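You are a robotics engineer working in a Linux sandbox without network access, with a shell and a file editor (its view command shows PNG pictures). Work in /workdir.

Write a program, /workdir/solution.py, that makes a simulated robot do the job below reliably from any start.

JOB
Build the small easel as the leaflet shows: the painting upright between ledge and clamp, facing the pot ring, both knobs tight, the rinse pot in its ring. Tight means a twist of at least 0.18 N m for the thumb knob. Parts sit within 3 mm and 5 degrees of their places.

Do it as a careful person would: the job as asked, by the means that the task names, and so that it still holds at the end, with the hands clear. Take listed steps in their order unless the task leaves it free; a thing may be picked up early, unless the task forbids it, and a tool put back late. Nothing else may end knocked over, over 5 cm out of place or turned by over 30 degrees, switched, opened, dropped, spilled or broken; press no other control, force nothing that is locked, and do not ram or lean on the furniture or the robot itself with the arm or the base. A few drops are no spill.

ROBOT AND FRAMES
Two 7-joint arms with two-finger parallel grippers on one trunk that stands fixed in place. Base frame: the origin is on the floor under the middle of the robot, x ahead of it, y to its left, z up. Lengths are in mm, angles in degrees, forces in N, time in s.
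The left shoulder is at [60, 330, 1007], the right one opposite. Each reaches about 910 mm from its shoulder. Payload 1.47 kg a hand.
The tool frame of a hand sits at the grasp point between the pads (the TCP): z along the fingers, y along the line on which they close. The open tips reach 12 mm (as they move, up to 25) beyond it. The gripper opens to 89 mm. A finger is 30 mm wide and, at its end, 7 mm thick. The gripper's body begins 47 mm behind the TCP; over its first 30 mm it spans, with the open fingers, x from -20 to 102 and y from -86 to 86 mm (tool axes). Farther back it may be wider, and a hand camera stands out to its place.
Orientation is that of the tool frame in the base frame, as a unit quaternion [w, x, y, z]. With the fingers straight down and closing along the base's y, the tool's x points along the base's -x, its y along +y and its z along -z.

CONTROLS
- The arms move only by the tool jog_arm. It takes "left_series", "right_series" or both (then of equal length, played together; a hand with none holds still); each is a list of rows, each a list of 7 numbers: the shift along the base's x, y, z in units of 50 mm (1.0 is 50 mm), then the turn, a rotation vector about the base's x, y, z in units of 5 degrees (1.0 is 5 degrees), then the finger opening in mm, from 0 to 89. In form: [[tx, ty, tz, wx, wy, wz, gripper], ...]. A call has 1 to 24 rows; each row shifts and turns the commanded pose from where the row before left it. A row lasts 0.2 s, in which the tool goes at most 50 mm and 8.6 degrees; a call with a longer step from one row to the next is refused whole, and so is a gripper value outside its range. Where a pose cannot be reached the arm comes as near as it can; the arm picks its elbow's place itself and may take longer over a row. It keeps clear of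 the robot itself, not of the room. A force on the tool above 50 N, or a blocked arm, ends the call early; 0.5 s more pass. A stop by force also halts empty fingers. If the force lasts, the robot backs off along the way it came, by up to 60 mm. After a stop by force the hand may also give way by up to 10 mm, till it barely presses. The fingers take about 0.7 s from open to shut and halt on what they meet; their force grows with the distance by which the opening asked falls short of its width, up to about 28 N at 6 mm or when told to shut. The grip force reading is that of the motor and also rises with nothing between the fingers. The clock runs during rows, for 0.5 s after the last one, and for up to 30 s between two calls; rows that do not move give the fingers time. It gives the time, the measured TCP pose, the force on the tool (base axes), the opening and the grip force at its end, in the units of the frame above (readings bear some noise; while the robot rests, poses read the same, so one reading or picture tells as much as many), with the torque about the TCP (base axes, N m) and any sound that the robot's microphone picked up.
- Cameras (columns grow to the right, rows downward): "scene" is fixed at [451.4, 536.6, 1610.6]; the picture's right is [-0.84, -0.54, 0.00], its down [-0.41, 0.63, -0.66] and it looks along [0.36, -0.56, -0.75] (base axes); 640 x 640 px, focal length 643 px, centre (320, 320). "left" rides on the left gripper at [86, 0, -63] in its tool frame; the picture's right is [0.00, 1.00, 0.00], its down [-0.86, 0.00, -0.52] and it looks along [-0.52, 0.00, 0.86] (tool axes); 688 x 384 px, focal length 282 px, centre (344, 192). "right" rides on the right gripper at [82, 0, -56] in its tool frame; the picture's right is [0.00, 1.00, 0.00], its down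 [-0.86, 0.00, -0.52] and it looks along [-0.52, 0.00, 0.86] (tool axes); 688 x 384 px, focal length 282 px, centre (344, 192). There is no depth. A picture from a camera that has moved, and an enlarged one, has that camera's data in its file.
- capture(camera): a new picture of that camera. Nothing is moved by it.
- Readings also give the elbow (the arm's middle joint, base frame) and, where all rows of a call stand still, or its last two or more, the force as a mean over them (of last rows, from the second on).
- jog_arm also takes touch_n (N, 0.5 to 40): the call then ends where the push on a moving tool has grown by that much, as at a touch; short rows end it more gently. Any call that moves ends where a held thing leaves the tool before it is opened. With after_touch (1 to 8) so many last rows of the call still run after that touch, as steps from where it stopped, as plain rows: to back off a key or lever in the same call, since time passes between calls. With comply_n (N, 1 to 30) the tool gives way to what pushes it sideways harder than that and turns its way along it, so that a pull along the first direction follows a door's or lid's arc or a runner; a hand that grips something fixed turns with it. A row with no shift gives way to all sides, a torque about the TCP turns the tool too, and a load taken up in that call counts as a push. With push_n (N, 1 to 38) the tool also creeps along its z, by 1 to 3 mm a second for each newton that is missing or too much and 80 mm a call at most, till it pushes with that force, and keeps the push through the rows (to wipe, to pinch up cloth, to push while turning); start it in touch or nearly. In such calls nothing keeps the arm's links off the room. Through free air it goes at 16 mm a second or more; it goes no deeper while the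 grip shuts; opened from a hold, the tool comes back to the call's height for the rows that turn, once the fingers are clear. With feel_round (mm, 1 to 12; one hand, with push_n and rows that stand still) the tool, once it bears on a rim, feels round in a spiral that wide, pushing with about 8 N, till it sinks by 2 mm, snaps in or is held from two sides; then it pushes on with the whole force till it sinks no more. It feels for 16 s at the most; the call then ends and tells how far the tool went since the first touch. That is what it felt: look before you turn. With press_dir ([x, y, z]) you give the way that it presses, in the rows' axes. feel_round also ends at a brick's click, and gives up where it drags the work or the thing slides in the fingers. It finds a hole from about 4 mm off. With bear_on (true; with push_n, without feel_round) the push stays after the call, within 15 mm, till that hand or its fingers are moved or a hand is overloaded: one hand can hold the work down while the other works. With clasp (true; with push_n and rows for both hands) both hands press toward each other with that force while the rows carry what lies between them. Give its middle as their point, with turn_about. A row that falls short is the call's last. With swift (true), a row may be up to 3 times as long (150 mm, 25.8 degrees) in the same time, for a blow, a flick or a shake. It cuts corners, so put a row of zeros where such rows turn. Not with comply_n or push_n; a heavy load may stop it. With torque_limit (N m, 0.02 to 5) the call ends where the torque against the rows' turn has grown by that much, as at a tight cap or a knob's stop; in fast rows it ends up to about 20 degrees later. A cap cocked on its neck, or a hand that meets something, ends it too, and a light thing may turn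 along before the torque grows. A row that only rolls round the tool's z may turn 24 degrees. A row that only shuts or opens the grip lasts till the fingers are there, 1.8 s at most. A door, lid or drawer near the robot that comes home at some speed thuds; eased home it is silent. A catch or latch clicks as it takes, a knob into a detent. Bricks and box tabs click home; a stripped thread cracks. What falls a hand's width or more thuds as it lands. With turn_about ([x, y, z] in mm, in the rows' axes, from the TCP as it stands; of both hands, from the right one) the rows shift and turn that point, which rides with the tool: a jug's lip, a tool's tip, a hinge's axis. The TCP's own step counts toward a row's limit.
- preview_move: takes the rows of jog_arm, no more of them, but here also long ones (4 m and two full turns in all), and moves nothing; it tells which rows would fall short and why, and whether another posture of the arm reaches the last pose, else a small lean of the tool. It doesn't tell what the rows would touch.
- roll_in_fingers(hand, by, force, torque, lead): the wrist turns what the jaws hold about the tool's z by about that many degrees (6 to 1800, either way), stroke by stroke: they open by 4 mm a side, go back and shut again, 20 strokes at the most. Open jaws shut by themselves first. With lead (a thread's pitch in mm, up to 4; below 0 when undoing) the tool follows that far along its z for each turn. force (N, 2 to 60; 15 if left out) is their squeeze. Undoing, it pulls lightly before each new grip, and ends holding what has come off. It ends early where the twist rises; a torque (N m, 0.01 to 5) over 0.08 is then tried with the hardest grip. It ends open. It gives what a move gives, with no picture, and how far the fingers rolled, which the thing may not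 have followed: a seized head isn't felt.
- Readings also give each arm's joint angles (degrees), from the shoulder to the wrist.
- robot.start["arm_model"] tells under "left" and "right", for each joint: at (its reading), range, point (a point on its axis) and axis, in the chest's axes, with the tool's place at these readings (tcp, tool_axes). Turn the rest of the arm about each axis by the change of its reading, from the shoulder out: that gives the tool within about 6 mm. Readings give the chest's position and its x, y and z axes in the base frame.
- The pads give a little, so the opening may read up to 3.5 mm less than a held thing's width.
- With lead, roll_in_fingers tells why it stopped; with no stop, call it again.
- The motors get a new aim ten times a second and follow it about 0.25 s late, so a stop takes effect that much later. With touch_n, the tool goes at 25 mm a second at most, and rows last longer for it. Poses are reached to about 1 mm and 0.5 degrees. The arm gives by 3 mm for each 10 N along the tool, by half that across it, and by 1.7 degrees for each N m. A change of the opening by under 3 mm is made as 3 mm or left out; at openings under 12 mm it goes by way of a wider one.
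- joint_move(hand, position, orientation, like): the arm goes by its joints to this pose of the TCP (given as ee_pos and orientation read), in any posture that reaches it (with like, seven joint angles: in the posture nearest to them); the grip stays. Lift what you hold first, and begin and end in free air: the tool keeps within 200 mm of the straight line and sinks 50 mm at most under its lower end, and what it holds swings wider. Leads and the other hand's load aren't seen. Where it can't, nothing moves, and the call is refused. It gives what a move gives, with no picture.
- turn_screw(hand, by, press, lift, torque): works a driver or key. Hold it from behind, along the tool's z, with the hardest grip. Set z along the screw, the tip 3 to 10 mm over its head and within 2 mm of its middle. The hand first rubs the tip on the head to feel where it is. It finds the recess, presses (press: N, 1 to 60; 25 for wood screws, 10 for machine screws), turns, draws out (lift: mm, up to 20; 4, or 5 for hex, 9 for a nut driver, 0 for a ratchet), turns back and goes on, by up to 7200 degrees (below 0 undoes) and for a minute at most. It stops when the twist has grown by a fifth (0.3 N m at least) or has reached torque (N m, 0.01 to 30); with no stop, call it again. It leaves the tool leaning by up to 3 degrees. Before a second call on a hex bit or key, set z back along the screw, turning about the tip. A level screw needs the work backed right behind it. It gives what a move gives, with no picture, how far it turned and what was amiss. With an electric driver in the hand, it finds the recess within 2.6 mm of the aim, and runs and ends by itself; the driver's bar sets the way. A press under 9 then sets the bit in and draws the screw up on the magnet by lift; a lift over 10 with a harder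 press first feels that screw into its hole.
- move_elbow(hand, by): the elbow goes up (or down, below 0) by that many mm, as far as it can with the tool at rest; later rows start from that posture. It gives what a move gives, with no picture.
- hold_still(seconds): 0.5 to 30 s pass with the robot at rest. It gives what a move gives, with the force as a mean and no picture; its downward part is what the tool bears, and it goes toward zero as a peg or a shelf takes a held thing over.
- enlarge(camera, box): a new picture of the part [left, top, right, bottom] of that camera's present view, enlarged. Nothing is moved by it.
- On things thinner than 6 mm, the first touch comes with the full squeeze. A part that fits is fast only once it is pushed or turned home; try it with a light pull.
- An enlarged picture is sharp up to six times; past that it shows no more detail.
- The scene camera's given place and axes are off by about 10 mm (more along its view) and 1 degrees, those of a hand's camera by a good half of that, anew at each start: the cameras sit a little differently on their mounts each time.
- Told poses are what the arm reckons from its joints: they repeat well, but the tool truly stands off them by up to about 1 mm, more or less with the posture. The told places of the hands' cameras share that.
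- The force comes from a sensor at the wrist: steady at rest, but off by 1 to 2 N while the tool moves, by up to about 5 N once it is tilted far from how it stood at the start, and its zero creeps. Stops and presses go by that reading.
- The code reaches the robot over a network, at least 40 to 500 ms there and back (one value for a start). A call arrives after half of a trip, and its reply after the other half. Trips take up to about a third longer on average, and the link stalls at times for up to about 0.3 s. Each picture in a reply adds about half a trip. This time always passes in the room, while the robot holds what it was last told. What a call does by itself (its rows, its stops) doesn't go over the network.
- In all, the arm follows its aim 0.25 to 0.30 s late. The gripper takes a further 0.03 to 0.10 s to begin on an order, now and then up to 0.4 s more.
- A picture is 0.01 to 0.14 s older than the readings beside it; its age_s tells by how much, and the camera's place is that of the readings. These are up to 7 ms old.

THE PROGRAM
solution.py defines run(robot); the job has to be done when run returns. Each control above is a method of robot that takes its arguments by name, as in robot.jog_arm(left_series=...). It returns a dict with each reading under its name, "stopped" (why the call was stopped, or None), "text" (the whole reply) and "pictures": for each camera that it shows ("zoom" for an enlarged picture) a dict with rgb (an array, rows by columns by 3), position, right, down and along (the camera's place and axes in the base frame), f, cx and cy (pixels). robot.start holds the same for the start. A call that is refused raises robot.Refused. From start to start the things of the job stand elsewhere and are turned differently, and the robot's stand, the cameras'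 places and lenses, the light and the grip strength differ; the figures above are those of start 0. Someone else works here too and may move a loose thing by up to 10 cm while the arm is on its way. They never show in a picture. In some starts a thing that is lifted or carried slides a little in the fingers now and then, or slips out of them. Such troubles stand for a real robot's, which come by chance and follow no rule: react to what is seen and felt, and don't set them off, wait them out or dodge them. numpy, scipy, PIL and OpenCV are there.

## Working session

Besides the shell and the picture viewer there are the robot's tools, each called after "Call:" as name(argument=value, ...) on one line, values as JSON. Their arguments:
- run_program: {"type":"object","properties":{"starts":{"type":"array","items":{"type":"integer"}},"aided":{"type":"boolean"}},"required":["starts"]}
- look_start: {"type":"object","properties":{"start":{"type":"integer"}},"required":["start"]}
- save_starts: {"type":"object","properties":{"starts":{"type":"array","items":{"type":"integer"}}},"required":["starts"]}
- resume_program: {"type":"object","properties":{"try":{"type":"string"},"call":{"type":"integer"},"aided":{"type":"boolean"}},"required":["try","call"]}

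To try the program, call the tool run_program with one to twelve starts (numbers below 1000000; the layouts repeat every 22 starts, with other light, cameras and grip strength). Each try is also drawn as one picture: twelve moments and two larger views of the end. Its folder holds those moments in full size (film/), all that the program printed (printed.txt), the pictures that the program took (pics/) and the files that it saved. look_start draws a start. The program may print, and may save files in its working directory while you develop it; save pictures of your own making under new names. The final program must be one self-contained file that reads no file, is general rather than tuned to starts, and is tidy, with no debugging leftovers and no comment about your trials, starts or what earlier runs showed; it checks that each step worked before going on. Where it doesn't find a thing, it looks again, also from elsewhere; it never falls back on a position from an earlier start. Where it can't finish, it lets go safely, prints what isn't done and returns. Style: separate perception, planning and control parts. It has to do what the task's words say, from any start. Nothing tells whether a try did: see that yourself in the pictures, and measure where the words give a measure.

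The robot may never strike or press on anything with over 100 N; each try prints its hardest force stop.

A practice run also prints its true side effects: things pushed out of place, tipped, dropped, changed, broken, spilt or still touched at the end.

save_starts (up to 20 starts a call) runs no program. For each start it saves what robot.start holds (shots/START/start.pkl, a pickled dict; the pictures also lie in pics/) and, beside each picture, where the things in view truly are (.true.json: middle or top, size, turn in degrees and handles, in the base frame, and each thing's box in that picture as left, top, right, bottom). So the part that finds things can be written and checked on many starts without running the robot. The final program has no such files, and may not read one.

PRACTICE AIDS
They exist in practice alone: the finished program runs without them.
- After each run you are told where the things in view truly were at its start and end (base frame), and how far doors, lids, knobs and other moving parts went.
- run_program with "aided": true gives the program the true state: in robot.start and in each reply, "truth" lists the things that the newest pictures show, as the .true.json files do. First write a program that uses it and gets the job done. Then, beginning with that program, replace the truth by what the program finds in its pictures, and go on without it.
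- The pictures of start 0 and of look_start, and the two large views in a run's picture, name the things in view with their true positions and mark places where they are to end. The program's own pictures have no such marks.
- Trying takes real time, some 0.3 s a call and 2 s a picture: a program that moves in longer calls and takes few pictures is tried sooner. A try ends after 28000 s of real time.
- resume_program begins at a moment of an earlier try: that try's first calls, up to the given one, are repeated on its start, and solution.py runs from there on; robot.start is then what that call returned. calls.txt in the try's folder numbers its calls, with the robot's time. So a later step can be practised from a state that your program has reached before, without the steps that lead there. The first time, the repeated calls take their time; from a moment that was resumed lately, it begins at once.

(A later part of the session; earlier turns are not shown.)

```bash
cd /workdir/dev; cat src/70_job.py dbg.py rp.py build.sh t4.py
```

```text
# ======================================================================================
# The job
# ======================================================================================
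STEPS = [("mast", 0), ("mast", 1), ("spacer", 0), ("spacer", 1), ("ledge", 0), ("painting", 0),
         ("clamp", 0), ("rail", 0), ("knob", 0), ("knob", 1), ("pot", 0)]
KNOB_TORQUE = .24       # N m
ATTEMPTS = 8


class Job:
    """Builds the easel step by step, checks each step, and tries again where one goes wrong."""

    def __init__(self, robot):
        self.control = Control(robot)
        self.world, self.planner = self.control.world, self.control.planner
        self.eyes = Eyes(self.control)

    def pick(self, move):
        """Takes up a part from the table."""
        arm, thing, control = move.arm, move.thing, self.control
        control.go(arm, move.pick.postures[0], self.planner.route_balls(arm, move.pick))
        control.grip(arm, move.hook or move.grasp.width + OPEN_TO_PICK)
        planned = thing.T
        self.eyes.before_pick(arm, thing)
        if max(apart(planned @ move.grasp.T, thing.T @ move.grasp.T)) > 9:
            raise Trouble(f"the {thing.kind} lies elsewhere")
        above, *down, grasp, _, lifted = thing.T @ inv(planned) @ move.pick.poses
        if move.hook:
            control.glide(arm, *down[:3], touch_n=8)
            control.glide(arm, *down[3:], grasp, pace=4)
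            thing.T = grasp @ inv(move.grasp.T)
        else:
            control.glide(arm, down[0], pace=12, touch_n=8) or control.glide(arm, grasp, touch_n=8)
        if apart(arm.T, grasp)[0] > 4 or not control.close_on(arm, thing, move.grasp):
            control.grip(arm, move.hook or move.grasp.width + OPEN_TO_PICK)
            control.glide(arm, above, pace=8)
            raise Trouble(f"the {thing.kind} could not be gripped")
        return lifted

    def lower(self, arm, seat, touch=6.):
        """Lowers a held part toward its seat till it touches; gives how high above it that is."""
        self.control.glide(arm, moved(seat.T @ inv(arm.in_hand), -8 * seat.up), touch_n=touch)
        middle = arm.held.shape.middle
        return (apply(arm.held.T, middle) - apply(seat.T, middle)) @ seat.up

    def withdraw(self, move):
        """Opens the hand and takes it away from a seat."""
        arm, opening = move.arm, OPEN_TO_PICK if move.seat.on_table else OPEN_TO_LEAVE
        self.control.release(arm, move.grasp.width + opening)
        self.control.glide(arm, moved(arm.T, move.place.out), pace=12)

    def put_down(self, move):
        """Sets a held part on the table."""
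        arm = move.arm
        self.control.go(arm, move.place.postures[0], self.planner.route_balls(arm, move.place))
        self.control.glide(arm, moved(move.seat.T @ inv(arm.in_hand), Z * 30), pace=10)
        self.lower(arm, move.seat)
        self.withdraw(move)
        move.thing.T = move.seat.T

    def place_base(self):
        """Sets the base where both arms reach all along the masts."""
        base = self.world.one("base")
        for T in self.planner.working_places(base)[:40:8]:
            move = self.planner.direct_move(base, Seat(T))
            if move:
                break
        tow = None if move else self.planner.towing(base)
        move = move or tow
        if not move:
            raise Trouble("the base cannot be reached")
        lifted = self.pick(move)
        if tow:
            self.control.glide(move.arm, move.place.poses[-3], pace=5)
            self.withdraw(move)
        else:
            self.control.glide(move.arm, lifted, pace=8)
            self.put_down(move)
        base.T = shift(*base.T[:2, 3], TABLE_Z) @ turn(Z, yaw_of(base.T[:, 0]))
        base.place = 0
        views = [self.eyes.whole(move.arm.name), self.eyes.whole("scene")]
        if not (self.eyes.relocate(base, views, 30) or self.eyes.relocate(base, views, 130)):
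            raise Trouble("the base is not where it was set down")
        return not tow and max(apart(base.T, move.seat.T)) < 12

    def insert(self, move, seat_now):
        """Lines a held part up with its seat, which may have shifted, and lowers it home."""
        arm, thing, control = move.arm, move.thing, self.control
        rest = MAST_TIP - HEIGHTS["knob"] if thing.kind == "knob" else 0     # a knob stops on its stud
        for attempt in range(4):
            for _ in range(3):
                self.eyes.before_placing(arm, entry_of(thing, seat_now()))
                seat = seat_now()
                goal = seat.T @ inv(arm.in_hand)
                change = apart(arm.T, moved(goal, seat.way[0]))
                if max(change) > 25:
                    raise Trouble(f"the {thing.kind} is far from where it should be")
                control.glide(arm, moved(goal, seat.way[0]), pace=6)
                if max(change) < 3.5:
                    break
            control.glide(arm, moved(goal, seat.way[-1]), pace=6)
            height = self.lower(arm, seat)
            if height > rest + 3 and attempt:
                control.rows(arm, [np.zeros(7)] * 8, push_n=8, feel_round=4, press_dir=(-seat.up).tolist())
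                height = self.lower(arm, seat, 10)
            if height < rest + 3:
                return
            control.glide(arm, moved(arm.T, seat.up * 4), *[moved(goal, v) for v in seat.way[::-1]], pace=8)
        raise Trouble(f"the {thing.kind} does not go into its place")

    def finish_seating(self, arm):
        """What some parts need once they are down."""
        thing = arm.held
        if thing.kind == "clamp":   # with its holes' front walls on the masts it cannot tip back
            self.control.glide(arm, moved(arm.T, thing.T[:3, 1] * 1.8), pace=1)
        if thing.kind == "knob":
            arm.held = None
            for _ in range(4):
                if self.control.call("roll_in_fingers", hand=arm.name, by=1080, lead=1,
                                     torque=KNOB_TORQUE)["stopped"]:
                    return
            raise Trouble("the knob does not tighten")

    def misfit(self, thing):
        """How far a mounted part is from its seat, as a share of what is allowed."""
        seat, middle = seat_for(self.world, thing.kind, thing.place), pose(thing.shape.middle)
        off = step_between(np.eye(4), inv(seat.T @ middle) @ thing.T @ middle)
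        if thing.kind in ("knob", "pot"):
            off[5] = 0
        return max(norm(off[:3]) / (5 if thing.kind == "mast" else 3), norm(off[3:]) / 5)

    def mount(self, kind, number):
        """Brings a part into its seat, or nearer to that; tells whether it is there."""
        world, control = self.world, self.control
        holding = [arm for arm in world.arms.values() if arm.held]
        seat = seat_for(world, kind, number)
        loose = [thing for thing in world.all(kind) if not thing.mounted]
        if not loose:
            raise Trouble(f"no {kind} is to be seen")
        move = self.planner.next_move(loose, seat)
        arm, thing = move.arm, move.thing
        if move.seat.on_table:
            control.glide(arm, self.pick(move), pace=10)
            self.put_down(move)
            return False
        S = inv(seat.T) @ move.seat.T
        lookout = self.planner.watching(move)
        control.go(world.arms[OTHER[arm.name]], REST if lookout is None else lookout)
        control.glide(arm, self.pick(move), pace=10)
        control.go(arm, move.place.postures[0], self.planner.route_balls(arm, move.place))
        self.insert(move, lambda: seat_for(world, kind, number).turned(S))
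        for _ in range(3):
            self.finish_seating(arm)
            self.withdraw(move)
            thing.T, thing.place = seat_for(world, kind, number).T, number
            if not self.eyes.after_placing(arm, thing):
                world.things.remove(thing)
                raise Trouble(f"the {kind} is not seen in its place")
            if self.misfit(thing) < .8:
                break
            thing.T = thing.T @ S
            control.glide(arm, thing.T @ move.grasp.T, pace=8, touch_n=8)
            if not control.close_on(arm, thing, move.grasp):
                raise Trouble(f"the {kind} could not be gripped again")
            seat = seat_for(world, kind, number).turned(S)
            control.glide(arm, moved(seat.T @ inv(arm.in_hand), seat.up * 4), pace=3, touch_n=10)
            self.lower(arm, seat)
        return True

    def recover(self):
        """After a trouble: frees the hands and finds the parts that were lost."""
        near = None
        for arm in self.world.arms.values():
            thing = arm.held
            if thing and arm.gap < arm.held_gap - 4:
                arm.held, near = None, thing.middle
                self.world.things.remove(thing)
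            elif thing:
                move = self.planner.putting_down(arm)
                if move:
                    self.put_down(move)
        self.eyes.find_missing(near)

    def persist(self, step, *arguments):
        """Repeats a step till it is done; tells whether it was."""
        troubled = False
        for _ in range(ATTEMPTS):
            try:
                if troubled:
                    self.recover()
                troubled = False
                if step(*arguments):
                    return True
            except Trouble as trouble:
                print("Trouble:", trouble)
                troubled = True
        return False

    def run(self):
        self.eyes.survey()
        left = list(STEPS)
        if self.persist(self.place_base):
            while left and self.persist(self.mount, *left[0]):
                left.pop(0)
        for arm in self.world.arms.values():
            self.control.go(arm, REST)
        print("Not done: " + ", ".join(kind for kind, _ in left) if left else "The easel is built.")


def run(robot):
    Job(robot).run()


# ---------------- dev wrapper ----------------
import pickle, os, time, traceback, builtins
np.set_printoptions(precision=1, suppress=True, linewidth=200)
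KIND={'easel base':'base','easel mast':'mast','spacer block':'spacer','canvas ledge':'ledge','balloon painting':'painting','canvas clamp':'clamp','head rail':'rail','rinse pot':'pot','thumb knob':'knob','canvas stand':'stand'}
OPT={}
def flat_truth(tr):
    if isinstance(tr,dict):
        if 'things' in tr: return tr['things']
        return [t for v in tr.values() for t in flat_truth(v)]
    return list(tr or [])
class Rec:
    def __init__(s,robot,n=0):
        s.r=robot; s.start=robot.start; s.Refused=robot.Refused; s.n=n; s.log=open('log.txt','w'); s.f=open('rec.pkl','wb'); s.truth=[]; s.t=0
        s.keep('start',{},robot.start)
    def keep(s,name,k,r):
        d={a:b for a,b in r.items() if a!='pictures'}; d['pictures']={c:{a:(b if a!='rgb' else np.shape(b)) for a,b in p.items()} for c,p in (r.get('pictures') or {}).items()}
        pickle.dump(('call',s.n,name,k,d),s.f); s.f.flush()
        if r.get('pictures') and r.get('truth'):
            new=flat_truth(r['truth']); s.truth=[(s.n,t) for t in new]+[(n,t) for n,t in s.truth if n>s.n-3]
    def say(s,*a): builtins.print(*a,file=s.log); s.log.flush()
    def __getattr__(s,name):
        def call(**k):
            if name=='roll_in_fingers' and OPT.get('skip_roll'): return dict(stopped='skipped torque',text='')
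            try: r=getattr(s.r,name)(**k)
            except s.Refused as e: s.say('  REFUSED',name,np.array(k.get('like',0)),np.array(k.get('position',0)),str(e)[:200]); raise
            s.n+=1; s.keep(name,k,r); s.t=r.get('time',s.t)
            h=k.get('hand') or ('left' if 'left_series' in k else 'right')
            a={a:(b if not a.endswith('series') else (len(b),np.round(np.sum(b,0)*[50,50,50,5,5,5,1/len(b)],1).tolist())) for a,b in k.items() if a not in('like','orientation','position','press_dir')}
            if name in('capture','enlarge'): s.say(' ',s.n,name,k['camera']); return r
            extra=[l[:260] for l in r['text'].split('\n') if not l.startswith(('left_','right_','time','chest','stopped')) and 'joints allow' not in l and l.strip()][:4]
            s.say(' ',s.n,name[:5],h[0],*[b if x.endswith('series') else f'{x}={b}' for x,b in a.items() if x!='hand'],np.array(k['like']).round() if 'like' in k else '','dq%.0f'%np.abs(np.array(k['like'])-r[h+'_joint angles']).max() if 'like' in k else '','t=%.0f'%s.t,'p',r.get(h+'_ee_pos'),'F',r.get(h+'_wrist_force'),'g',r.get(h+'_finger_gap'),('STOP '+r['stopped'][:110]) if r['stopped'] else '',extra or '')
            return r
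        return call
def state_of(j):
    w=j.world
    return dict(arms={h:{k:(v if k!='held' else None) for k,v in a.__dict__.items()} for h,a in w.arms.items()},things=[(t.kind,t.T.copy(),t.place) for t in w.things],
        held={h:(w.things.index(a.held) if a.held in w.things else None) for h,a in w.arms.items()},world={k:v for k,v in w.__dict__.items() if k not in('arms','things')},gaps=dict(j.control.asked_gap),used=j.eyes.used,
        first={c:{**p,'rgb':np.shape(p['rgb'])} for c,p in j.eyes.first_pictures.items()})
def job_from(st,robot):
    w=World({}); w.__dict__.update(st['world'])
    for h,d in st['arms'].items():
        a=Arm.__new__(Arm); a.__dict__.update(d); w.arms[h]=a
    for k,T,p in st['things']:
        t=Thing(k,T.copy()); t.place=p; w.things.append(t)
    for h,i in st['held'].items(): w.arms[h].held=None if i is None else w.things[i]
    c=Control.__new__(Control); c.robot=robot; c.world=w; c.planner=Planner(w); c.asked_gap=dict(st['gaps'])
    e=Eyes.__new__(Eyes); e.control,e.world,e.planner,e.used=c,w,c.planner,st['used']; e.first_pictures={k:{**p,'rgb':np.zeros(p['rgb'],np.uint8)} for k,p in st['first'].items()}
    j=Job.__new__(Job); j.control,j.world,j.planner,j.eyes=c,w,c.planner,e
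    return j
def versus(R,t):
    ts=[x for n,x in R.truth if KIND.get(x['name'])==t.kind]
    if not ts: return '%s %s'%(t.kind,t.middle)
    x=min(ts,key=lambda x:norm(np.array(x['centre'])-t.middle)); k=2 if t.kind=='mast' and abs(t.T[2,2])<.5 else 0
    return '%s %s err %s yaw %.1f/%s tilt %.1f/%s'%(t.kind,t.middle,t.middle-x['centre'],yaw_of(t.T[:,k])-90*(k==2),x['yaw'],np.degrees(np.arccos(min(1,abs(t.T[2,2])))),x.get('tilt'))
def instrument(j,R):
    global print, fit
    def print(*a): builtins.print(*a); R.say('!!',*a)
    plain=fit; last=[]
    def fit(views,models,*a,**k):
        plain(views,models,*a,**k); last[:]=models
    def enc(a):
        return ('arm',a.name) if isinstance(a,Arm) else ('thing',j.world.things.index(a)) if isinstance(a,Thing) else ('val',a)
    def wrap(obj,name,after=None,snap=True):
        f=getattr(obj,name)
        def g(*a,**k):
            if snap: pickle.dump(('state',R.n,name,[enc(x) for x in a],state_of(j)),R.f); R.f.flush()
            t=time.process_time()
            if name in('mount','place_base','recover','find_missing'): R.say('==',name,*[x for x in a],'call',R.n,'t=%.0f'%R.t)
            r=f(*a,**k)
            if after: R.say('#',name,after(r,*a),'cpu %.1f'%(time.process_time()-t))
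            return r
        setattr(obj,name,g)
    sup=lambda: ' '.join('%s:%.2f/%d'%(m.thing.kind[:3],m.support,m.seen) for m in last)
    W=j.world
    wrap(j.eyes,'survey',lambda r:'edge %s '%W.table_edge+' '.join('%s %s'%(c,step_between(np.eye(4),E)) for c,E in W.lens_errors.items())+''.join('\n#    %s q %.2f'%(versus(R,t),getattr(t,'quality',0)) for t in W.things))
    wrap(j.eyes,'find_missing',lambda r,*a:W.missing())
    wrap(j.eyes,'before_pick',lambda r,arm,t:versus(R,t))
    wrap(j.eyes,'before_placing',lambda r,arm,p:versus(R,arm.held)+' | '+sup())
    wrap(j.eyes,'after_placing',lambda r,arm,t:'%s %s | %s | misfit %.2f %s'%(r,versus(R,t),sup(),j.misfit(t),step_between(np.eye(4),inv(seat_for(W,t.kind,t.place).T@pose(t.shape.middle))@t.T@pose(t.shape.middle))))
    wrap(j,'mount'); wrap(j,'place_base',lambda r:'%s %s'%(r,versus(R,W.one('base')))); wrap(j,'recover')
    wrap(j,'lower',lambda r,arm,seat,*a:'height %.1f lateral %s'%(r,apply(inv(seat.T),arm.held.T[:3,3])[:2]),False)
    wrap(j.planner,'next_move',lambda m,*a:'%s %s cost %.1f table %s hook %s toolz %s -> %s'%(m.arm.name,m.thing.middle,m.cost,m.seat.on_table,m.hook,m.pick.poses[0][:3,2].round(2).tolist(),m.place.poses[0][:3,2].round(2).tolist()),False)
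def run(robot):
    if 'resume' in OPT:
        n,st=pickle.load(open(OPT['resume'],'rb')); R=Rec(robot,n); j=job_from(st,R); j.control.note(robot.start); j.eyes.survey=lambda: None
    else: R=Rec(robot); j=Job(R)
    instrument(j,R)
    try: (OPT.get('main') or Job.run)(j)
    except Exception:
        R.say(traceback.format_exc()); builtins.print(traceback.format_exc()[-500:])
    import resource; R.say('END t=%.0f cpu %.0f mem %d'%(R.t,time.process_time(),resource.getrusage(0).ru_maxrss//1024))
# replay of recorded tries
import sys,glob,pickle,numpy as np,cv2,time
sys.path.insert(0,'/workdir/dev')
exec(open('/workdir/dev/sol.py').read()+open('/workdir/dev/dbg.py').read())
def load(run):
    d=glob.glob(f'/workdir/runs/{run}')[0]; f=open(d+'/rec.pkl','rb'); calls={}; states=[]
    while True:
        try: x=pickle.load(f)
        except Exception: break
        if x[0]=='call': calls[x[1]]=x[2:]
        else: states.append(x[1:])
    files=sorted(glob.glob(d+'/pics/*.png')); later=[p for p in files if not p.split('/')[-1].startswith('000')]
    need=[(n,c) for n in sorted(calls) if n>min(calls) for c in calls[n][2]['pictures']]
    later=later[-len(need):] if len(later)>len(need) and min(calls)>0 else later
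    paths=dict(zip(need,later)); paths.update({(0,c):f'{d}/pics/000_{c}.png' for c in('scene','left','right')})
    return calls,states,paths
class Replay:
    class Refused(Exception): pass
    def __init__(s,rec,n): s.calls,_,s.paths=rec; s.n=n; s.truth=[]; s.start=s.reply(n) if n==0 else s.calls[n][2]
    def reply(s,n):
        r=dict(s.calls[n][2]); r['pictures']={c:{**p,'rgb':cv2.imread(s.paths[n,c])[...,::-1]} for c,p in r['pictures'].items()}
        if r['pictures'] and r.get('truth'): s.truth=[(n,t) for t in flat_truth(r['truth'])]+[(k,t) for k,t in s.truth if k>n-3]
        return r
    def __getattr__(s,name):
        def call(**k):
            s.n+=1; assert s.calls[s.n][0]==name,(s.n,s.calls[s.n][0],name); return s.reply(s.n)
        return call
def at(rec,name,n):
    """job, robot and arguments at the entry of a recorded method"""
    n,_,args,st=min((x for x in rec[1] if x[1]==name),key=lambda x:abs(x[0]-n))
    R=Replay(rec,n); j=job_from(pickle.loads(pickle.dumps(st)),R)
    return j,R,[j.world.arms[v] if k=='arm' else j.world.things[v] if k=='thing' else v for k,v in args]
def spy(j):
    views=[]; w,c=j.eyes.whole,j.eyes.close_up
    def keep(f):
        def g(*a):
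            v=f(*a)
            if v not in views: views.append(v)
            return v
        return g
    j.eyes.whole,j.eyes.close_up=keep(w),keep(c); return views
def draw(v,things,scale=1):
    im=cv2.resize(v.rgb.astype(np.uint8),None,fx=scale,fy=scale,interpolation=cv2.INTER_CUBIC)
    for t in things:
        scr=[b for o in things if o is not t for b in solids_of(o.shape,o.T)]
        seen=in_sight(v,t.shape,t.T,scr)
        for u in v.project(outline(t.shape.edges[seen],t.T,v.T[:3,3])[0])[0]:
            u=(u+.5)*scale; cv2.circle(im,(int(u[0]),int(u[1])),1,(0,255,0),-1)
    return im
def montage(ims,n,path,size=None):
    if size: ims=[cv2.resize(i,(int(i.shape[1]*size/i.shape[0]),size),interpolation=cv2.INTER_AREA) for i in ims]
    rows=[np.hstack([np.pad(i,((0,max(x.shape[0] for x in ims[k:k+n])-i.shape[0]),(0,0),(0,0))) for i in ims[k:k+n]]) for k in range(0,len(ims),n)]
    W=max(r.shape[1] for r in rows); cv2.imwrite(path,np.vstack([np.pad(r,((0,0),(0,W-r.shape[1]),(0,0))) for r in rows])[...,::-1])
def pics(rec,ns,path='/tmp/a.png',n=3,size=384): montage([cv2.imread(p)[...,::-1] for (k,c),p in rec[2].items() if k in ns],n,path,size)
def save_state(rec,name,n,path='/workdir/dev/st.pkl'):
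    n,_,args,st=min((x for x in rec[1] if x[1]==name),key=lambda x:abs(x[0]-n)); pickle.dump((n,st),open(path,'wb')); return n
#!/bin/bash
# usage: build.sh [extra files appended]  -> ../solution.py and ./sol.py (importable, no extras)
cd /workdir/dev; cat src/*.py > sol.py; cat src/*.py "$@" > ../solution.py; python3 -m py_compile ../solution.py && wc -l ../solution.py
from rp import *
ims=[]
for r in('013_start12','013_start6'):
    rec=load(r); j,R,a=at(rec,'before_placing',64); vs=spy(j); t=time.time(); print(versus(R,a[0].held)); j.eyes.before_placing(*a); print(versus(R,a[0].held),time.time()-t)
    ims+=[draw(v,j.world.things) for v in vs]
montage(ims,3,'/tmp/a.png',384)
```

```bash
cd /workdir/runs; for s in 0 1; do echo "=== $s"; grep -E "^(#|!!|==|END|  REF)" 014_start$s/log.txt | cut -c1-230; done
```

```text
=== 0
== find_missing call 26 t=41
# find_missing [] cpu 0.0
# survey edge 482.0 left [ 1.3  1.7 -2.5  0.  -0.5  0.1] right [ -3.   -6.8 -23.1  -0.4  -0.1  -0.1] scene [-14.   -2.7   4.    0.1  -0.    0.1]
#    base [721.4 -96.5 768.9] err [ 0.4 -0.5 -0.1] yaw -83.3/-83.0 tilt 0.1/0 q 0.00
#    leaflet [957.7 207.2 871.4] q 0.62
#    clamp [ 644.6 -334.4  749.6] err [-0.4 -0.4 -0.4] yaw 5.2/5.0 tilt 0.0/0 q 0.98
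#    ledge [669.4 155.7 750.6] err [-0.6  0.7  0.6] yaw -0.3/0.0 tilt 0.2/0 q 0.78
#    painting [ 930.2 -384.5  812.9] err [ 1.2  0.5 -0.1] yaw -108.6/-110.0 tilt 0.4/90 q 0.57
#    stand [ 930.6 -383.8  760. ] q 0.00
#    mast [708.   83.4 748.2] err [-1.   0.4  0.2] yaw -94.3/-94.0 tilt 89.9/90 q 0.86
#    rail [ 700.  -462.6  746.6] err [-0.  -0.6 -0.4] yaw 1.9/2.0 tilt 0.1/0 q 0.90
#    pot [740.6 288.4 765.3] err [-0.4  0.4  0.3] yaw -16.2/-65.0 tilt 0.0/0 q 0.70
#    mast [ 658.7 -267.2  747.9] err [-0.3 -0.2 -0.1] yaw -91.3/-91.0 tilt 89.9/90 q 0.86
#    knob [645.  235.5 749. ] err [-0.   0.5 -0. ] yaw -17.7/-103.0 tilt 0.1/0 q 0.89
#    spacer [591.7 213.2 753.1] err [-0.3  0.2  0.1] yaw -3.2/-94.0 tilt 0.1/0 q 0.91
#    knob [716.2 224.2 748.9] err [ 0.2  0.2 -0.1] yaw -7.7/-81.0 tilt 0.0/0 q 0.89
#    spacer [526.4 209.  753.1] err [-0.6 -0.   0.1] yaw 93.4/-88.0 tilt 0.0/0 q 0.87 cpu 52.8
== place_base call 26 t=41
# before_pick base [720.7 -96.8 769.1] err [-0.3 -0.8  0.1] yaw -83.3/-83.0 tilt 0.1/0 cpu 1.4
# lower height 1.1 lateral [0.7 0. ] cpu 0.0
# place_base True base [604.6 -80.3 769. ] err [-0.4 -0.3 -0. ] yaw 25.2/25.0 tilt 0.1/0 cpu 3.6
== mount mast 0 call 45 t=108
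# next_move right [ 658.7 -267.2  747.9] cost 2.2 table False hook None toolz [-0.13, 0.0, -0.99] -> [0.91, 0.4, -0.13] cpu 0.9
# before_pick mast [ 658.5 -267.4  747.9] err [-0.5 -0.4 -0.1] yaw -91.1/-91.0 tilt 89.8/90 cpu 0.9
# before_placing mast [631.6  -8.5 950.6] err [ 0.6 -0.5  0.6] yaw 25.1/-65.0 tilt 10.9/11 | bas:0.96/404 mas:0.94/202 cpu 0.7
# lower height 0.8 lateral [0.  0.3] cpu 0.0
# after_placing True mast [636.7 -19.8 889.5] err [ 0.7 -0.8  0.5] yaw 24.7/-65.0 tilt 10.9/11 | bas:0.92/490 mas:0.94/226 | misfit 0.11 [-0.3  0.1 -0.  -0.  -0.1 -0.5] cpu 0.1
== mount mast 1 call 68 t=146
# next_move left [708.   83.4 748.2] cost 3.6 table False hook None toolz [-0.0, 0.0, -1.0] -> [0.42, -0.89, 0.19] cpu 0.4
# before_pick mast [707.7  83.  748. ] err [-1.3 -0.   0. ] yaw -94.4/-94.0 tilt 89.8/90 cpu 0.8
  REFUSED joint_move [  1.7   9.6  21.7 123.5 134.8  78.   10. ] [ 555.1  -45.1 1156.1] it found no way there; nothing moved
  REFUSED joint_move [ -0.4  15.8  22.6 140.2 135.2  78.7  13.2] [501.5 -19.8 974.2] it found no way there; nothing moved
  REFUSED joint_move [  0.6   3.6  24.8 134.3 137.   67.4  26.7] [ 523.7  -37.4 1075.9] it found no way there; nothing moved
# before_placing mast [532.6 -57.1 951. ] err [-0.4 -1.1  0. ] yaw -65.1/-155.0 tilt 11.0/11 | bas:0.94/330 mas:0.96/226 mas:0.94/164 cpu 0.7
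# lower height 0.4 lateral [1.3 0.2] cpu 0.0
# after_placing True mast [536.8 -66.6 889.2] err [-0.2 -0.6  0.2] yaw 24.9/-155.0 tilt 10.8/11 | bas:0.91/410 mas:0.90/246 mas:0.90/308 | misfit 0.05 [-0.1 -0.2 -0.   0.1 -0.  -0.2] cpu 0.1
== mount spacer 0 call 95 t=196
# next_move left [526.4 209.  753.1] cost 1.9 table False hook None toolz [0.04, -0.61, -0.79] -> [0.32, -0.68, -0.66] cpu 0.6
# before_pick spacer [526.1 209.4 752.9] err [-0.9  0.4 -0.1] yaw 92.4/-88.0 tilt 0.0/0 cpu 0.8
# before_placing spacer [ 623.2    8.7 1052.8] err [-0.8  0.7  0.8] yaw 115.1/-65.0 tilt 11.2/11 | bas:0.86/118 mas:0.94/173 mas:0.89/189 spa:0.88/62 cpu 0.5
# lower height 2.3 lateral [-0.1 -0.4] cpu 0.0
# after_placing True spacer [642.5 -34.  807.2] err [-0.5 -0.   0.2] yaw 24.9/-65.0 tilt 8.9/10 | bas:0.96/299 mas:0.92/142 mas:0.91/148 spa:0.89/201 | misfit 0.42 [-0.1  0.1  1.2  2.  -0.3 -0.3] cpu 0.2
== mount spacer 1 call 118 t=238
# next_move left [591.7 213.2 753.1] cost 2.6 table False hook None toolz [-0.03, -0.61, -0.79] -> [0.32, -0.68, -0.67] cpu 0.3
# before_pick spacer [591.5 213.8 752.9] err [-0.5  0.8 -0.1] yaw -4.5/-94.0 tilt 0.1/0 cpu 0.8
# before_placing spacer [ 523.6  -38.6 1051.3] err [-0.4  0.4  0.3] yaw 25.2/-65.0 tilt 11.1/11 | bas:0.95/214 mas:0.81/243 mas:0.90/288 spa:0.86/66 spa:0.80/97 cpu 0.5
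# lower height 5.8 lateral [ 0.1 -0.6] cpu 0.0
# before_placing spacer [ 524.1  -38.9 1047.9] err [-0.9  0.1  0.9] yaw 24.8/-65.0 tilt 9.5/9 | bas:0.95/214 mas:0.81/241 mas:0.88/287 spa:0.91/66 spa:0.83/108 cpu 0.5
# lower height 2.6 lateral [0.8 0.1] cpu 0.0
# after_placing True spacer [544.2 -81.3 806.7] err [-0.8 -1.3 -0.3] yaw 24.8/-65.0 tilt 11.5/10 | bas:0.95/351 mas:0.90/168 mas:0.92/127 spa:0.87/228 spa:0.89/144 | misfit 0.44 [ 0.3 -1.   0.8 -0.7  0.9 -0.1] cpu 0.2
== mount ledge 0 call 148 t=301
# next_move left [669.4 155.7 750.6] cost 5.3 table False hook None toolz [0.38, 0.0, -0.92] -> [0.42, 0.01, -0.91] cpu 0.6
# before_pick ledge [669.2 155.  749.9] err [-0.8  0.  -0.1] yaw -0.4/0.0 tilt 0.2/0 cpu 1.0
# before_placing ledge [ 577.3  -23.  1049.4] err [ 0.3 -1.   0.4] yaw 24.7/25.0 tilt 11.0/11 | bas:0.92/426 mas:0.88/271 mas:0.86/193 spa:0.91/149 spa:0.88/160 led:0.97/362 cpu 1.0
# lower height 2.0 lateral [ 0.5 -1. ] cpu 0.0
# after_placing True ledge [595.6 -60.8 831. ] err [ 0.6 -0.8 -1. ] yaw 25.4/25.0 tilt 9.6/10 | bas:0.94/387 led:0.96/385 mas:0.84/217 mas:0.96/138 spa:0.67/39 spa:0.65/34 | misfit 0.33 [-0.1 -0.4  0.9  1.2  0.   0.3] cpu 0.2
== mount painting 0 call 172 t=350
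# next_move right [ 930.2 -384.5  812.9] cost 7.6 table False hook 44 toolz [0.67, -0.09, -0.73] -> [-0.04, -0.22, -0.97] cpu 1.5
# before_pick painting [ 929.9 -385.2  812.8] err [ 0.9 -0.2 -0.2] yaw -108.8/-110.0 tilt 0.6/90 cpu 1.0
# before_placing painting [604.1 -73.7 937.4] err [ 1.1 -0.7  0.4] yaw 25.7/25.0 tilt 11.2/79 | bas:0.93/278 led:0.94/372 mas:0.94/191 mas:0.94/235 spa:0.84/57 spa:0.86/45 pai:0.95/199 cpu 0.8
# lower height 0.6 lateral [-0.3 -0.2] cpu 0.0
# after_placing True painting [593.6 -56.8 901.2] err [ 0.6 -0.8  0.2] yaw 25.3/25.0 tilt 11.3/79 | bas:0.98/302 led:0.98/247 pai:0.98/235 mas:0.94/192 mas:0.92/205 spa:0.84/54 spa:0.88/42 | misfit 0.66 [-0.8  0.8  1.6 -0.5 -0.1  
== mount clamp 0 call 196 t=396
# next_move right [ 644.6 -334.4  749.6] cost 1.3 table False hook None toolz [0.0, 0.0, -1.0] -> [0.08, -0.17, -0.98] cpu 0.3
# before_pick clamp [ 644.6 -334.2  749.6] err [-0.4 -0.2 -0.4] yaw 5.3/5.0 tilt 0.0/0 cpu 0.8
# before_placing clamp [ 578.3  -21.4 1050. ] err [ 0.3 -0.4 -0. ] yaw 25.0/25.0 tilt 10.9/11 | bas:0.90/105 led:0.99/155 pai:0.94/174 mas:0.86/193 mas:0.89/190 spa:0.91/32 spa:1.00/11 cla:0.96/339 cpu 0.9
# lower height -2.6 lateral [-0.6 -0.1] cpu 0.0
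# after_placing True clamp [585.6 -36.2 966.6] err [ 0.6 -0.2  0.6] yaw 25.2/25.0 tilt 19.0/19 | bas:0.91/178 cla:0.95/329 led:0.99/161 pai:0.95/98 mas:0.88/144 mas:0.98/249 spa:0.85/47 spa:1.00/11 | misfit 1.63 [ 0.  -0.3  1.1 -8
# lower height 0.9 lateral [0. 0.] cpu 0.0
# after_placing True clamp [585.  -35.1 966.6] err [ 1.  -0.1  0.6] yaw 24.8/25.0 tilt 11.3/11 | bas:0.94/180 cla:0.96/338 led:0.99/159 pai:0.90/96 mas:0.93/156 mas:0.93/250 spa:0.83/47 spa:1.00/11 | misfit 0.46 [-0.3  0.7  1.1 -0
== mount rail 0 call 230 t=450
# next_move right [ 700.  -462.6  746.6] cost 1.8 table False hook None toolz [-0.0, -0.0, -1.0] -> [0.08, -0.17, -0.98] cpu 0.3
# before_pick rail [ 699.5 -462.1  746.8] err [-0.5 -0.1 -0.2] yaw 1.9/2.0 tilt 0.1/0 cpu 0.8
# before_placing rail [ 576.7  -14.6 1045.4] err [ 0.7 -0.6  0.4] yaw 25.6/26.0 tilt 10.9/11 | bas:0.96/237 cla:0.97/256 led:0.99/228 pai:0.91/126 mas:0.91/176 mas:0.92/180 spa:0.82/50 spa:0.96/41 rai:0.97/231 cpu 1.1
# lower height -0.7 lateral [ 0.3 -0.5] cpu 0.0
# after_placing True rail [ 579.8  -22.7 1002. ] err [ 0.8 -0.7 -0. ] yaw 25.2/25.0 tilt 11.4/11 | bas:0.92/190 cla:0.96/255 led:1.00/124 pai:0.88/101 mas:0.87/116 rai:0.97/270 mas:0.79/105 spa:0.86/22 spa:1.00/19 | misfit 0.24 [ 
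== mount knob 0 call 253 t=484
# next_move left [645.  235.5 749. ] cost 1.6 table False hook None toolz [-0.0, -0.0, -1.0] -> [0.08, -0.17, -0.98] cpu 1.7
# before_pick knob [644.9 234.7 748.9] err [-0.1 -0.3 -0.1] yaw -17.7/-103.0 tilt 0.0/0 cpu 0.7
!! Trouble: the knob could not be gripped
== recover call 264 t=507
== find_missing None call 264 t=507
# find_missing [] cpu 0.0
== mount knob 0 call 264 t=507
# next_move left [644.9 234.7 748.9] cost 1.6 table False hook None toolz [-0.0, -0.0, -1.0] -> [0.08, -0.17, -0.98] cpu 1.5
# before_pick knob [595.6 270.1 748.9] err [-0.4  0.1 -0.1] yaw -17.7/-100.0 tilt 0.0/0 cpu 0.8
!! Trouble: the knob lies elsewhere
== recover call 268 t=511
== find_missing None call 268 t=511
# find_missing [] cpu 0.0
== mount knob 0 call 268 t=511
# next_move left [595.6 270.1 748.9] cost 1.6 table False hook None toolz [0.0, -0.0, -1.0] -> [0.08, -0.17, -0.98] cpu 1.5
# before_pick knob [595.4 269.8 748.9] err [-0.6 -0.2 -0.1] yaw -17.7/-100.0 tilt 0.0/0 cpu 0.7
# before_placing knob [ 625.5    7.6 1047.2] err [-0.5 -1.4  0.2] yaw -64.5/-146.0 tilt 10.9/11 | bas:0.92/166 cla:0.90/201 led:0.98/116 pai:0.84/78 mas:0.87/72 rai:0.96/210 mas:0.89/68 spa:0.93/22 spa:1.00/19 kno:0.89/40 cpu 0.8
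# lower height 6.8 lateral [0.6 0.2] cpu 0.0
# after_placing False knob [ 627.6    4.  1017.8] err [ -88.4 -220.   268.8] yaw 25.2/-81.0 tilt 10.9/0 | bas:0.98/241 cla:0.94/189 led:0.99/179 pai:0.83/115 mas:0.80/55 rai:0.96/197 mas:0.92/39 kno:0.30/138 spa:0.83/22 spa:1.00/1
!! Trouble: the knob is not seen in its place
== recover call 290 t=559
== find_missing None call 290 t=559
# find_missing [['knob']] cpu 8.2
== mount knob 0 call 308 t=592
# next_move left [716.2 224.2 748.9] cost 1.6 table False hook None toolz [-0.0, -0.0, -1.0] -> [0.07, -0.17, -0.98] cpu 0.5
# before_pick knob [715.9 223.5 748.8] err [-0.1 -0.5 -0.2] yaw -7.7/-81.0 tilt 0.1/0 cpu 0.7
# before_placing knob [ 624.     7.8 1046.9] err [-1.  -0.2 -0.1] yaw -64.8/-138.0 tilt 11.6/11 | bas:0.85/166 cla:0.94/197 led:0.98/115 pai:0.82/83 mas:0.83/74 rai:0.95/211 mas:0.90/68 spa:0.91/22 spa:1.00/19 kno:0.88/33 cpu 0.8
# before_placing knob [ 625.2   10.1 1047.5] err [-0.8  0.1 -0.5] yaw -64.9/-137.0 tilt 10.6/11 | bas:0.83/155 cla:0.93/195 led:1.00/114 pai:0.70/77 mas:0.83/74 rai:0.93/215 mas:0.90/68 spa:0.86/22 spa:1.00/19 kno:0.90/41 cpu 0.8
# lower height 7.5 lateral [ 0.2 -0.1] cpu 0.0
# after_placing True knob [ 625.8    3.4 1016.7] err [-0.2 -0.6 -0.3] yaw 25.5/-157.0 tilt 10.4/11 | bas:0.91/167 cla:0.85/190 led:0.99/148 pai:0.81/68 mas:0.81/69 rai:0.91/213 mas:0.96/32 spa:0.98/22 kno:0.78/143 spa:1.00/19 | mi
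== mount knob 1 call 338 t=793
!! Trouble: no knob is to be seen
== recover call 338 t=793
== find_missing None call 338 t=793
# find_missing [] cpu 2.8
== mount knob 1 call 348 t=811
# next_move left [525.4 362.9 748.9] cost 1.4 table False hook None toolz [0.0, -0.0, -1.0] -> [0.08, -0.18, -0.98] cpu 1.3
# before_pick knob [525.6 362.5 748.9] err [-0.4 -3.5 -0.1] yaw -3.7/121.0 tilt 0.0/180 cpu 0.7
# before_placing knob [ 528.2  -33.5 1041.8] err [-0.8 -1.5 -5.2] yaw -64.9/60.0 tilt 11.3/169 | bas:0.89/222 cla:0.83/265 led:0.99/152 pai:0.84/127 mas:0.94/96 rai:0.93/224 mas:0.93/33 spa:0.95/22 kno:0.78/117 spa:1.00/19 kno:0.6
# before_placing knob [ 523.3  -39.2 1047.3] err [-0.7 -1.2 -4.7] yaw -64.5/60.0 tilt 10.9/169 | bas:0.86/222 cla:0.83/274 led:0.99/155 pai:0.91/128 mas:0.95/103 rai:0.89/230 mas:0.95/33 spa:0.95/22 kno:0.86/116 spa:1.00/19 kno:0.
# lower height 3.8 lateral [0.4 1. ] cpu 0.0
# after_placing False knob [ 525.9  -43.5 1017.6] err [-100.1  -47.5    0.6] yaw 25.2/-157.0 tilt 11.0/11 | bas:0.89/154 cla:0.94/239 led:0.99/149 pai:0.89/63 mas:0.94/42 rai:0.96/208 mas:0.99/28 spa:0.90/22 kno:0.79/75 spa:1.00/1
!! Trouble: the knob is not seen in its place
== recover call 376 t=875
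== find_missing None call 376 t=875
# find_missing [['knob']] cpu 8.6
== mount knob 1 call 394 t=909
!! Trouble: no knob is to be seen
== recover call 394 t=909
== find_missing None call 394 t=909
# find_missing [['knob']] cpu 8.9
== mount knob 1 call 417 t=958
!! Trouble: no knob is to be seen
== recover call 417 t=958
== find_missing None call 417 t=958
# find_missing [['knob']] cpu 8.8
== mount knob 1 call 436 t=998
!! Trouble: no knob is to be seen
== recover call 436 t=998
== find_missing None call 436 t=998
# find_missing [['knob']] cpu 8.6
== mount knob 1 call 454 t=1033
!! Trouble: no knob is to be seen
== recover call 454 t=1033
== find_missing None call 454 t=1033
# find_missing [['knob']] cpu 8.5
== mount knob 1 call 474 t=1070
!! Trouble: no knob is to be seen
== recover call 474 t=1070
== find_missing None call 474 t=1070
  REFUSED joint_move [  3.1 -33.1 -18.9 142.2  10.7  37.6 -55. ] [ 484.8 -421.3 1071.2] it found no way there; nothing moved
# find_missing [['knob']] cpu 9.8
== mount knob 1 call 493 t=1111
!! Trouble: no knob is to be seen
!! Not done: knob, pot
END t=1124 cpu 165 mem 505
=== 1
== find_missing call 30 t=44
# find_missing [] cpu 0.0
# survey edge 482.0 left [-1.3  2.4 -2.1  0.6  0.1 -0.2] right [-0.9  4.  -2.  -0.1  0.2  0.2] scene [  8.3   2.1 -10.1  -1.   -1.1   0.2]
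#    base [654.6 -96.6 769. ] err [-0.4  1.4 -0. ] yaw -89.0/-89.0 tilt 0.2/0 q 0.00
#    leaflet [1022.2  155.8  871.4] q 0.77
#    clamp [ 662.6 -361.8  749.2] err [-0.4  0.2 -0.8] yaw 9.5/9.0 tilt 0.1/0 q 0.92
#    ledge [755.6 144.4 750.6] err [-0.4  1.4  0.6] yaw 9.3/9.0 tilt 0.1/0 q 0.63
#    painting [ 817.3 -430.9  813.2] err [-0.7  3.1  0.2] yaw -98.2/-100.0 tilt 0.2/90 q 0.62
#    stand [ 816.3 -430.2  760.1] err [-1.7  3.8  0.1] yaw -98.6/-100.0 tilt 0.1/0 q 0.00
#    mast [ 747.7 -258.4  748.1] err [-0.3  0.6  0.1] yaw -87.7/-88.0 tilt 89.9/90 q 0.85
#    rail [ 661.6 -455.6  746.7] err [-0.4  0.4 -0.3] yaw 161.7/-18.0 tilt 0.0/0 q 0.90
#    pot [730.5 255.9 765.3] err [-0.5  1.9  0.3] yaw -4.7/-86.0 tilt 0.0/0 q 0.71
#    mast [684.1  59.4 748.5] err [-0.9  1.4  0.5] yaw -92.6/-92.0 tilt 89.9/90 q 0.61
#    spacer [595.5 207.3 753.1] err [-0.5  1.3  0.1] yaw 17.2/-72.0 tilt 0.1/0 q 0.73
#    knob [568.  134.7 748.9] err [-0.   0.7 -0.1] yaw 6.5/-87.0 tilt 0.0/0 q 0.66
#    knob [797.1 256.1 748.8] err [ 0.1  1.1 -0.2] yaw 4.7/-56.0 tilt 0.0/0 q 0.73
#    spacer [650.6 309.3 753. ] err [-0.4  1.3 -0. ] yaw 11.2/-78.0 tilt 0.1/0 q 0.73 cpu 53.6
== place_base call 30 t=44
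# before_pick base [655.5 -96.8 768.9] err [ 0.5  1.2 -0.1] yaw -89.0/-89.0 tilt 0.1/0 cpu 1.0
# lower height 1.1 lateral [ 0.4 -0.1] cpu 0.0
# place_base True base [ 605.8 -115.4  768.8] err [-0.2  0.6 -0.2] yaw 29.9/30.0 tilt 0.1/0 cpu 2.9
== mount mast 0 call 46 t=97
# next_move left [684.1  59.4 748.5] cost 2.2 table False hook None toolz [0.0, 0.0, -1.0] -> [0.87, 0.5, -0.0] cpu 0.9
!! Trouble: the mast is not where it was
== recover call 52 t=108
== find_missing None call 52 t=108
# find_missing [] cpu 7.2
== mount mast 0 call 61 t=121
# next_move left [684.5  59.9 747.9] cost 2.2 table False hook None toolz [-0.0, 0.0, -1.0] -> [0.87, 0.5, -0.0] cpu 0.6
!! Trouble: the mast is not where it was
== recover call 66 t=134
== find_missing None call 66 t=134
# find_missing [] cpu 6.5
== mount mast 0 call 76 t=151
# next_move left [683.8  59.7 748. ] cost 2.2 table False hook None toolz [-0.0, -0.0, -1.0] -> [0.87, 0.5, -0.0] cpu 0.5
!! Trouble: the mast is not where it was
== recover call 82 t=165
== find_missing None call 82 t=165
# find_missing [] cpu 7.0
== mount mast 0 call 92 t=182
# next_move left [683.7  59.4 748.1] cost 2.2 table False hook None toolz [-0.0, -0.0, -1.0] -> [0.87, 0.5, -0.0] cpu 0.6
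!! Trouble: the mast is not where it was
== recover call 99 t=201
== find_missing None call 99 t=201
# find_missing [] cpu 7.2
== mount mast 0 call 108 t=216
# next_move left [684.1  60.4 748.1] cost 2.2 table False hook None toolz [-0.0, 0.0, -1.0] -> [0.87, 0.5, -0.0] cpu 0.6
!! Trouble: the mast is not where it was
== recover call 113 t=229
== find_missing None call 113 t=229
# find_missing [] cpu 6.9
== mount mast 0 call 122 t=246
# next_move left [683.7  59.5 747.9] cost 2.2 table False hook None toolz [-0.0, -0.0, -1.0] -> [0.87, 0.5, -0.0] cpu 0.6
!! Trouble: the mast is not where it was
== recover call 128 t=260
== find_missing None call 128 t=260
# find_missing [] cpu 6.8
== mount mast 0 call 138 t=276
# next_move left [683.8  59.  748. ] cost 2.2 table False hook None toolz [-0.0, -0.0, -1.0] -> [0.87, 0.5, -0.0] cpu 0.5
!! Trouble: the mast is not where it was
== recover call 144 t=293
== find_missing None call 144 t=293
# find_missing [] cpu 7.4
== mount mast 0 call 153 t=308
# next_move left [684.1  59.9 748.2] cost 2.2 table False hook None toolz [-0.0, -0.0, -1.0] -> [0.87, 0.5, -0.0] cpu 0.6
!! Trouble: the mast is not where it was
!! Not done: mast, mast, spacer, spacer, ledge, painting, clamp, rail, knob, knob, pot
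END t=328 cpu 126 mem 450
```

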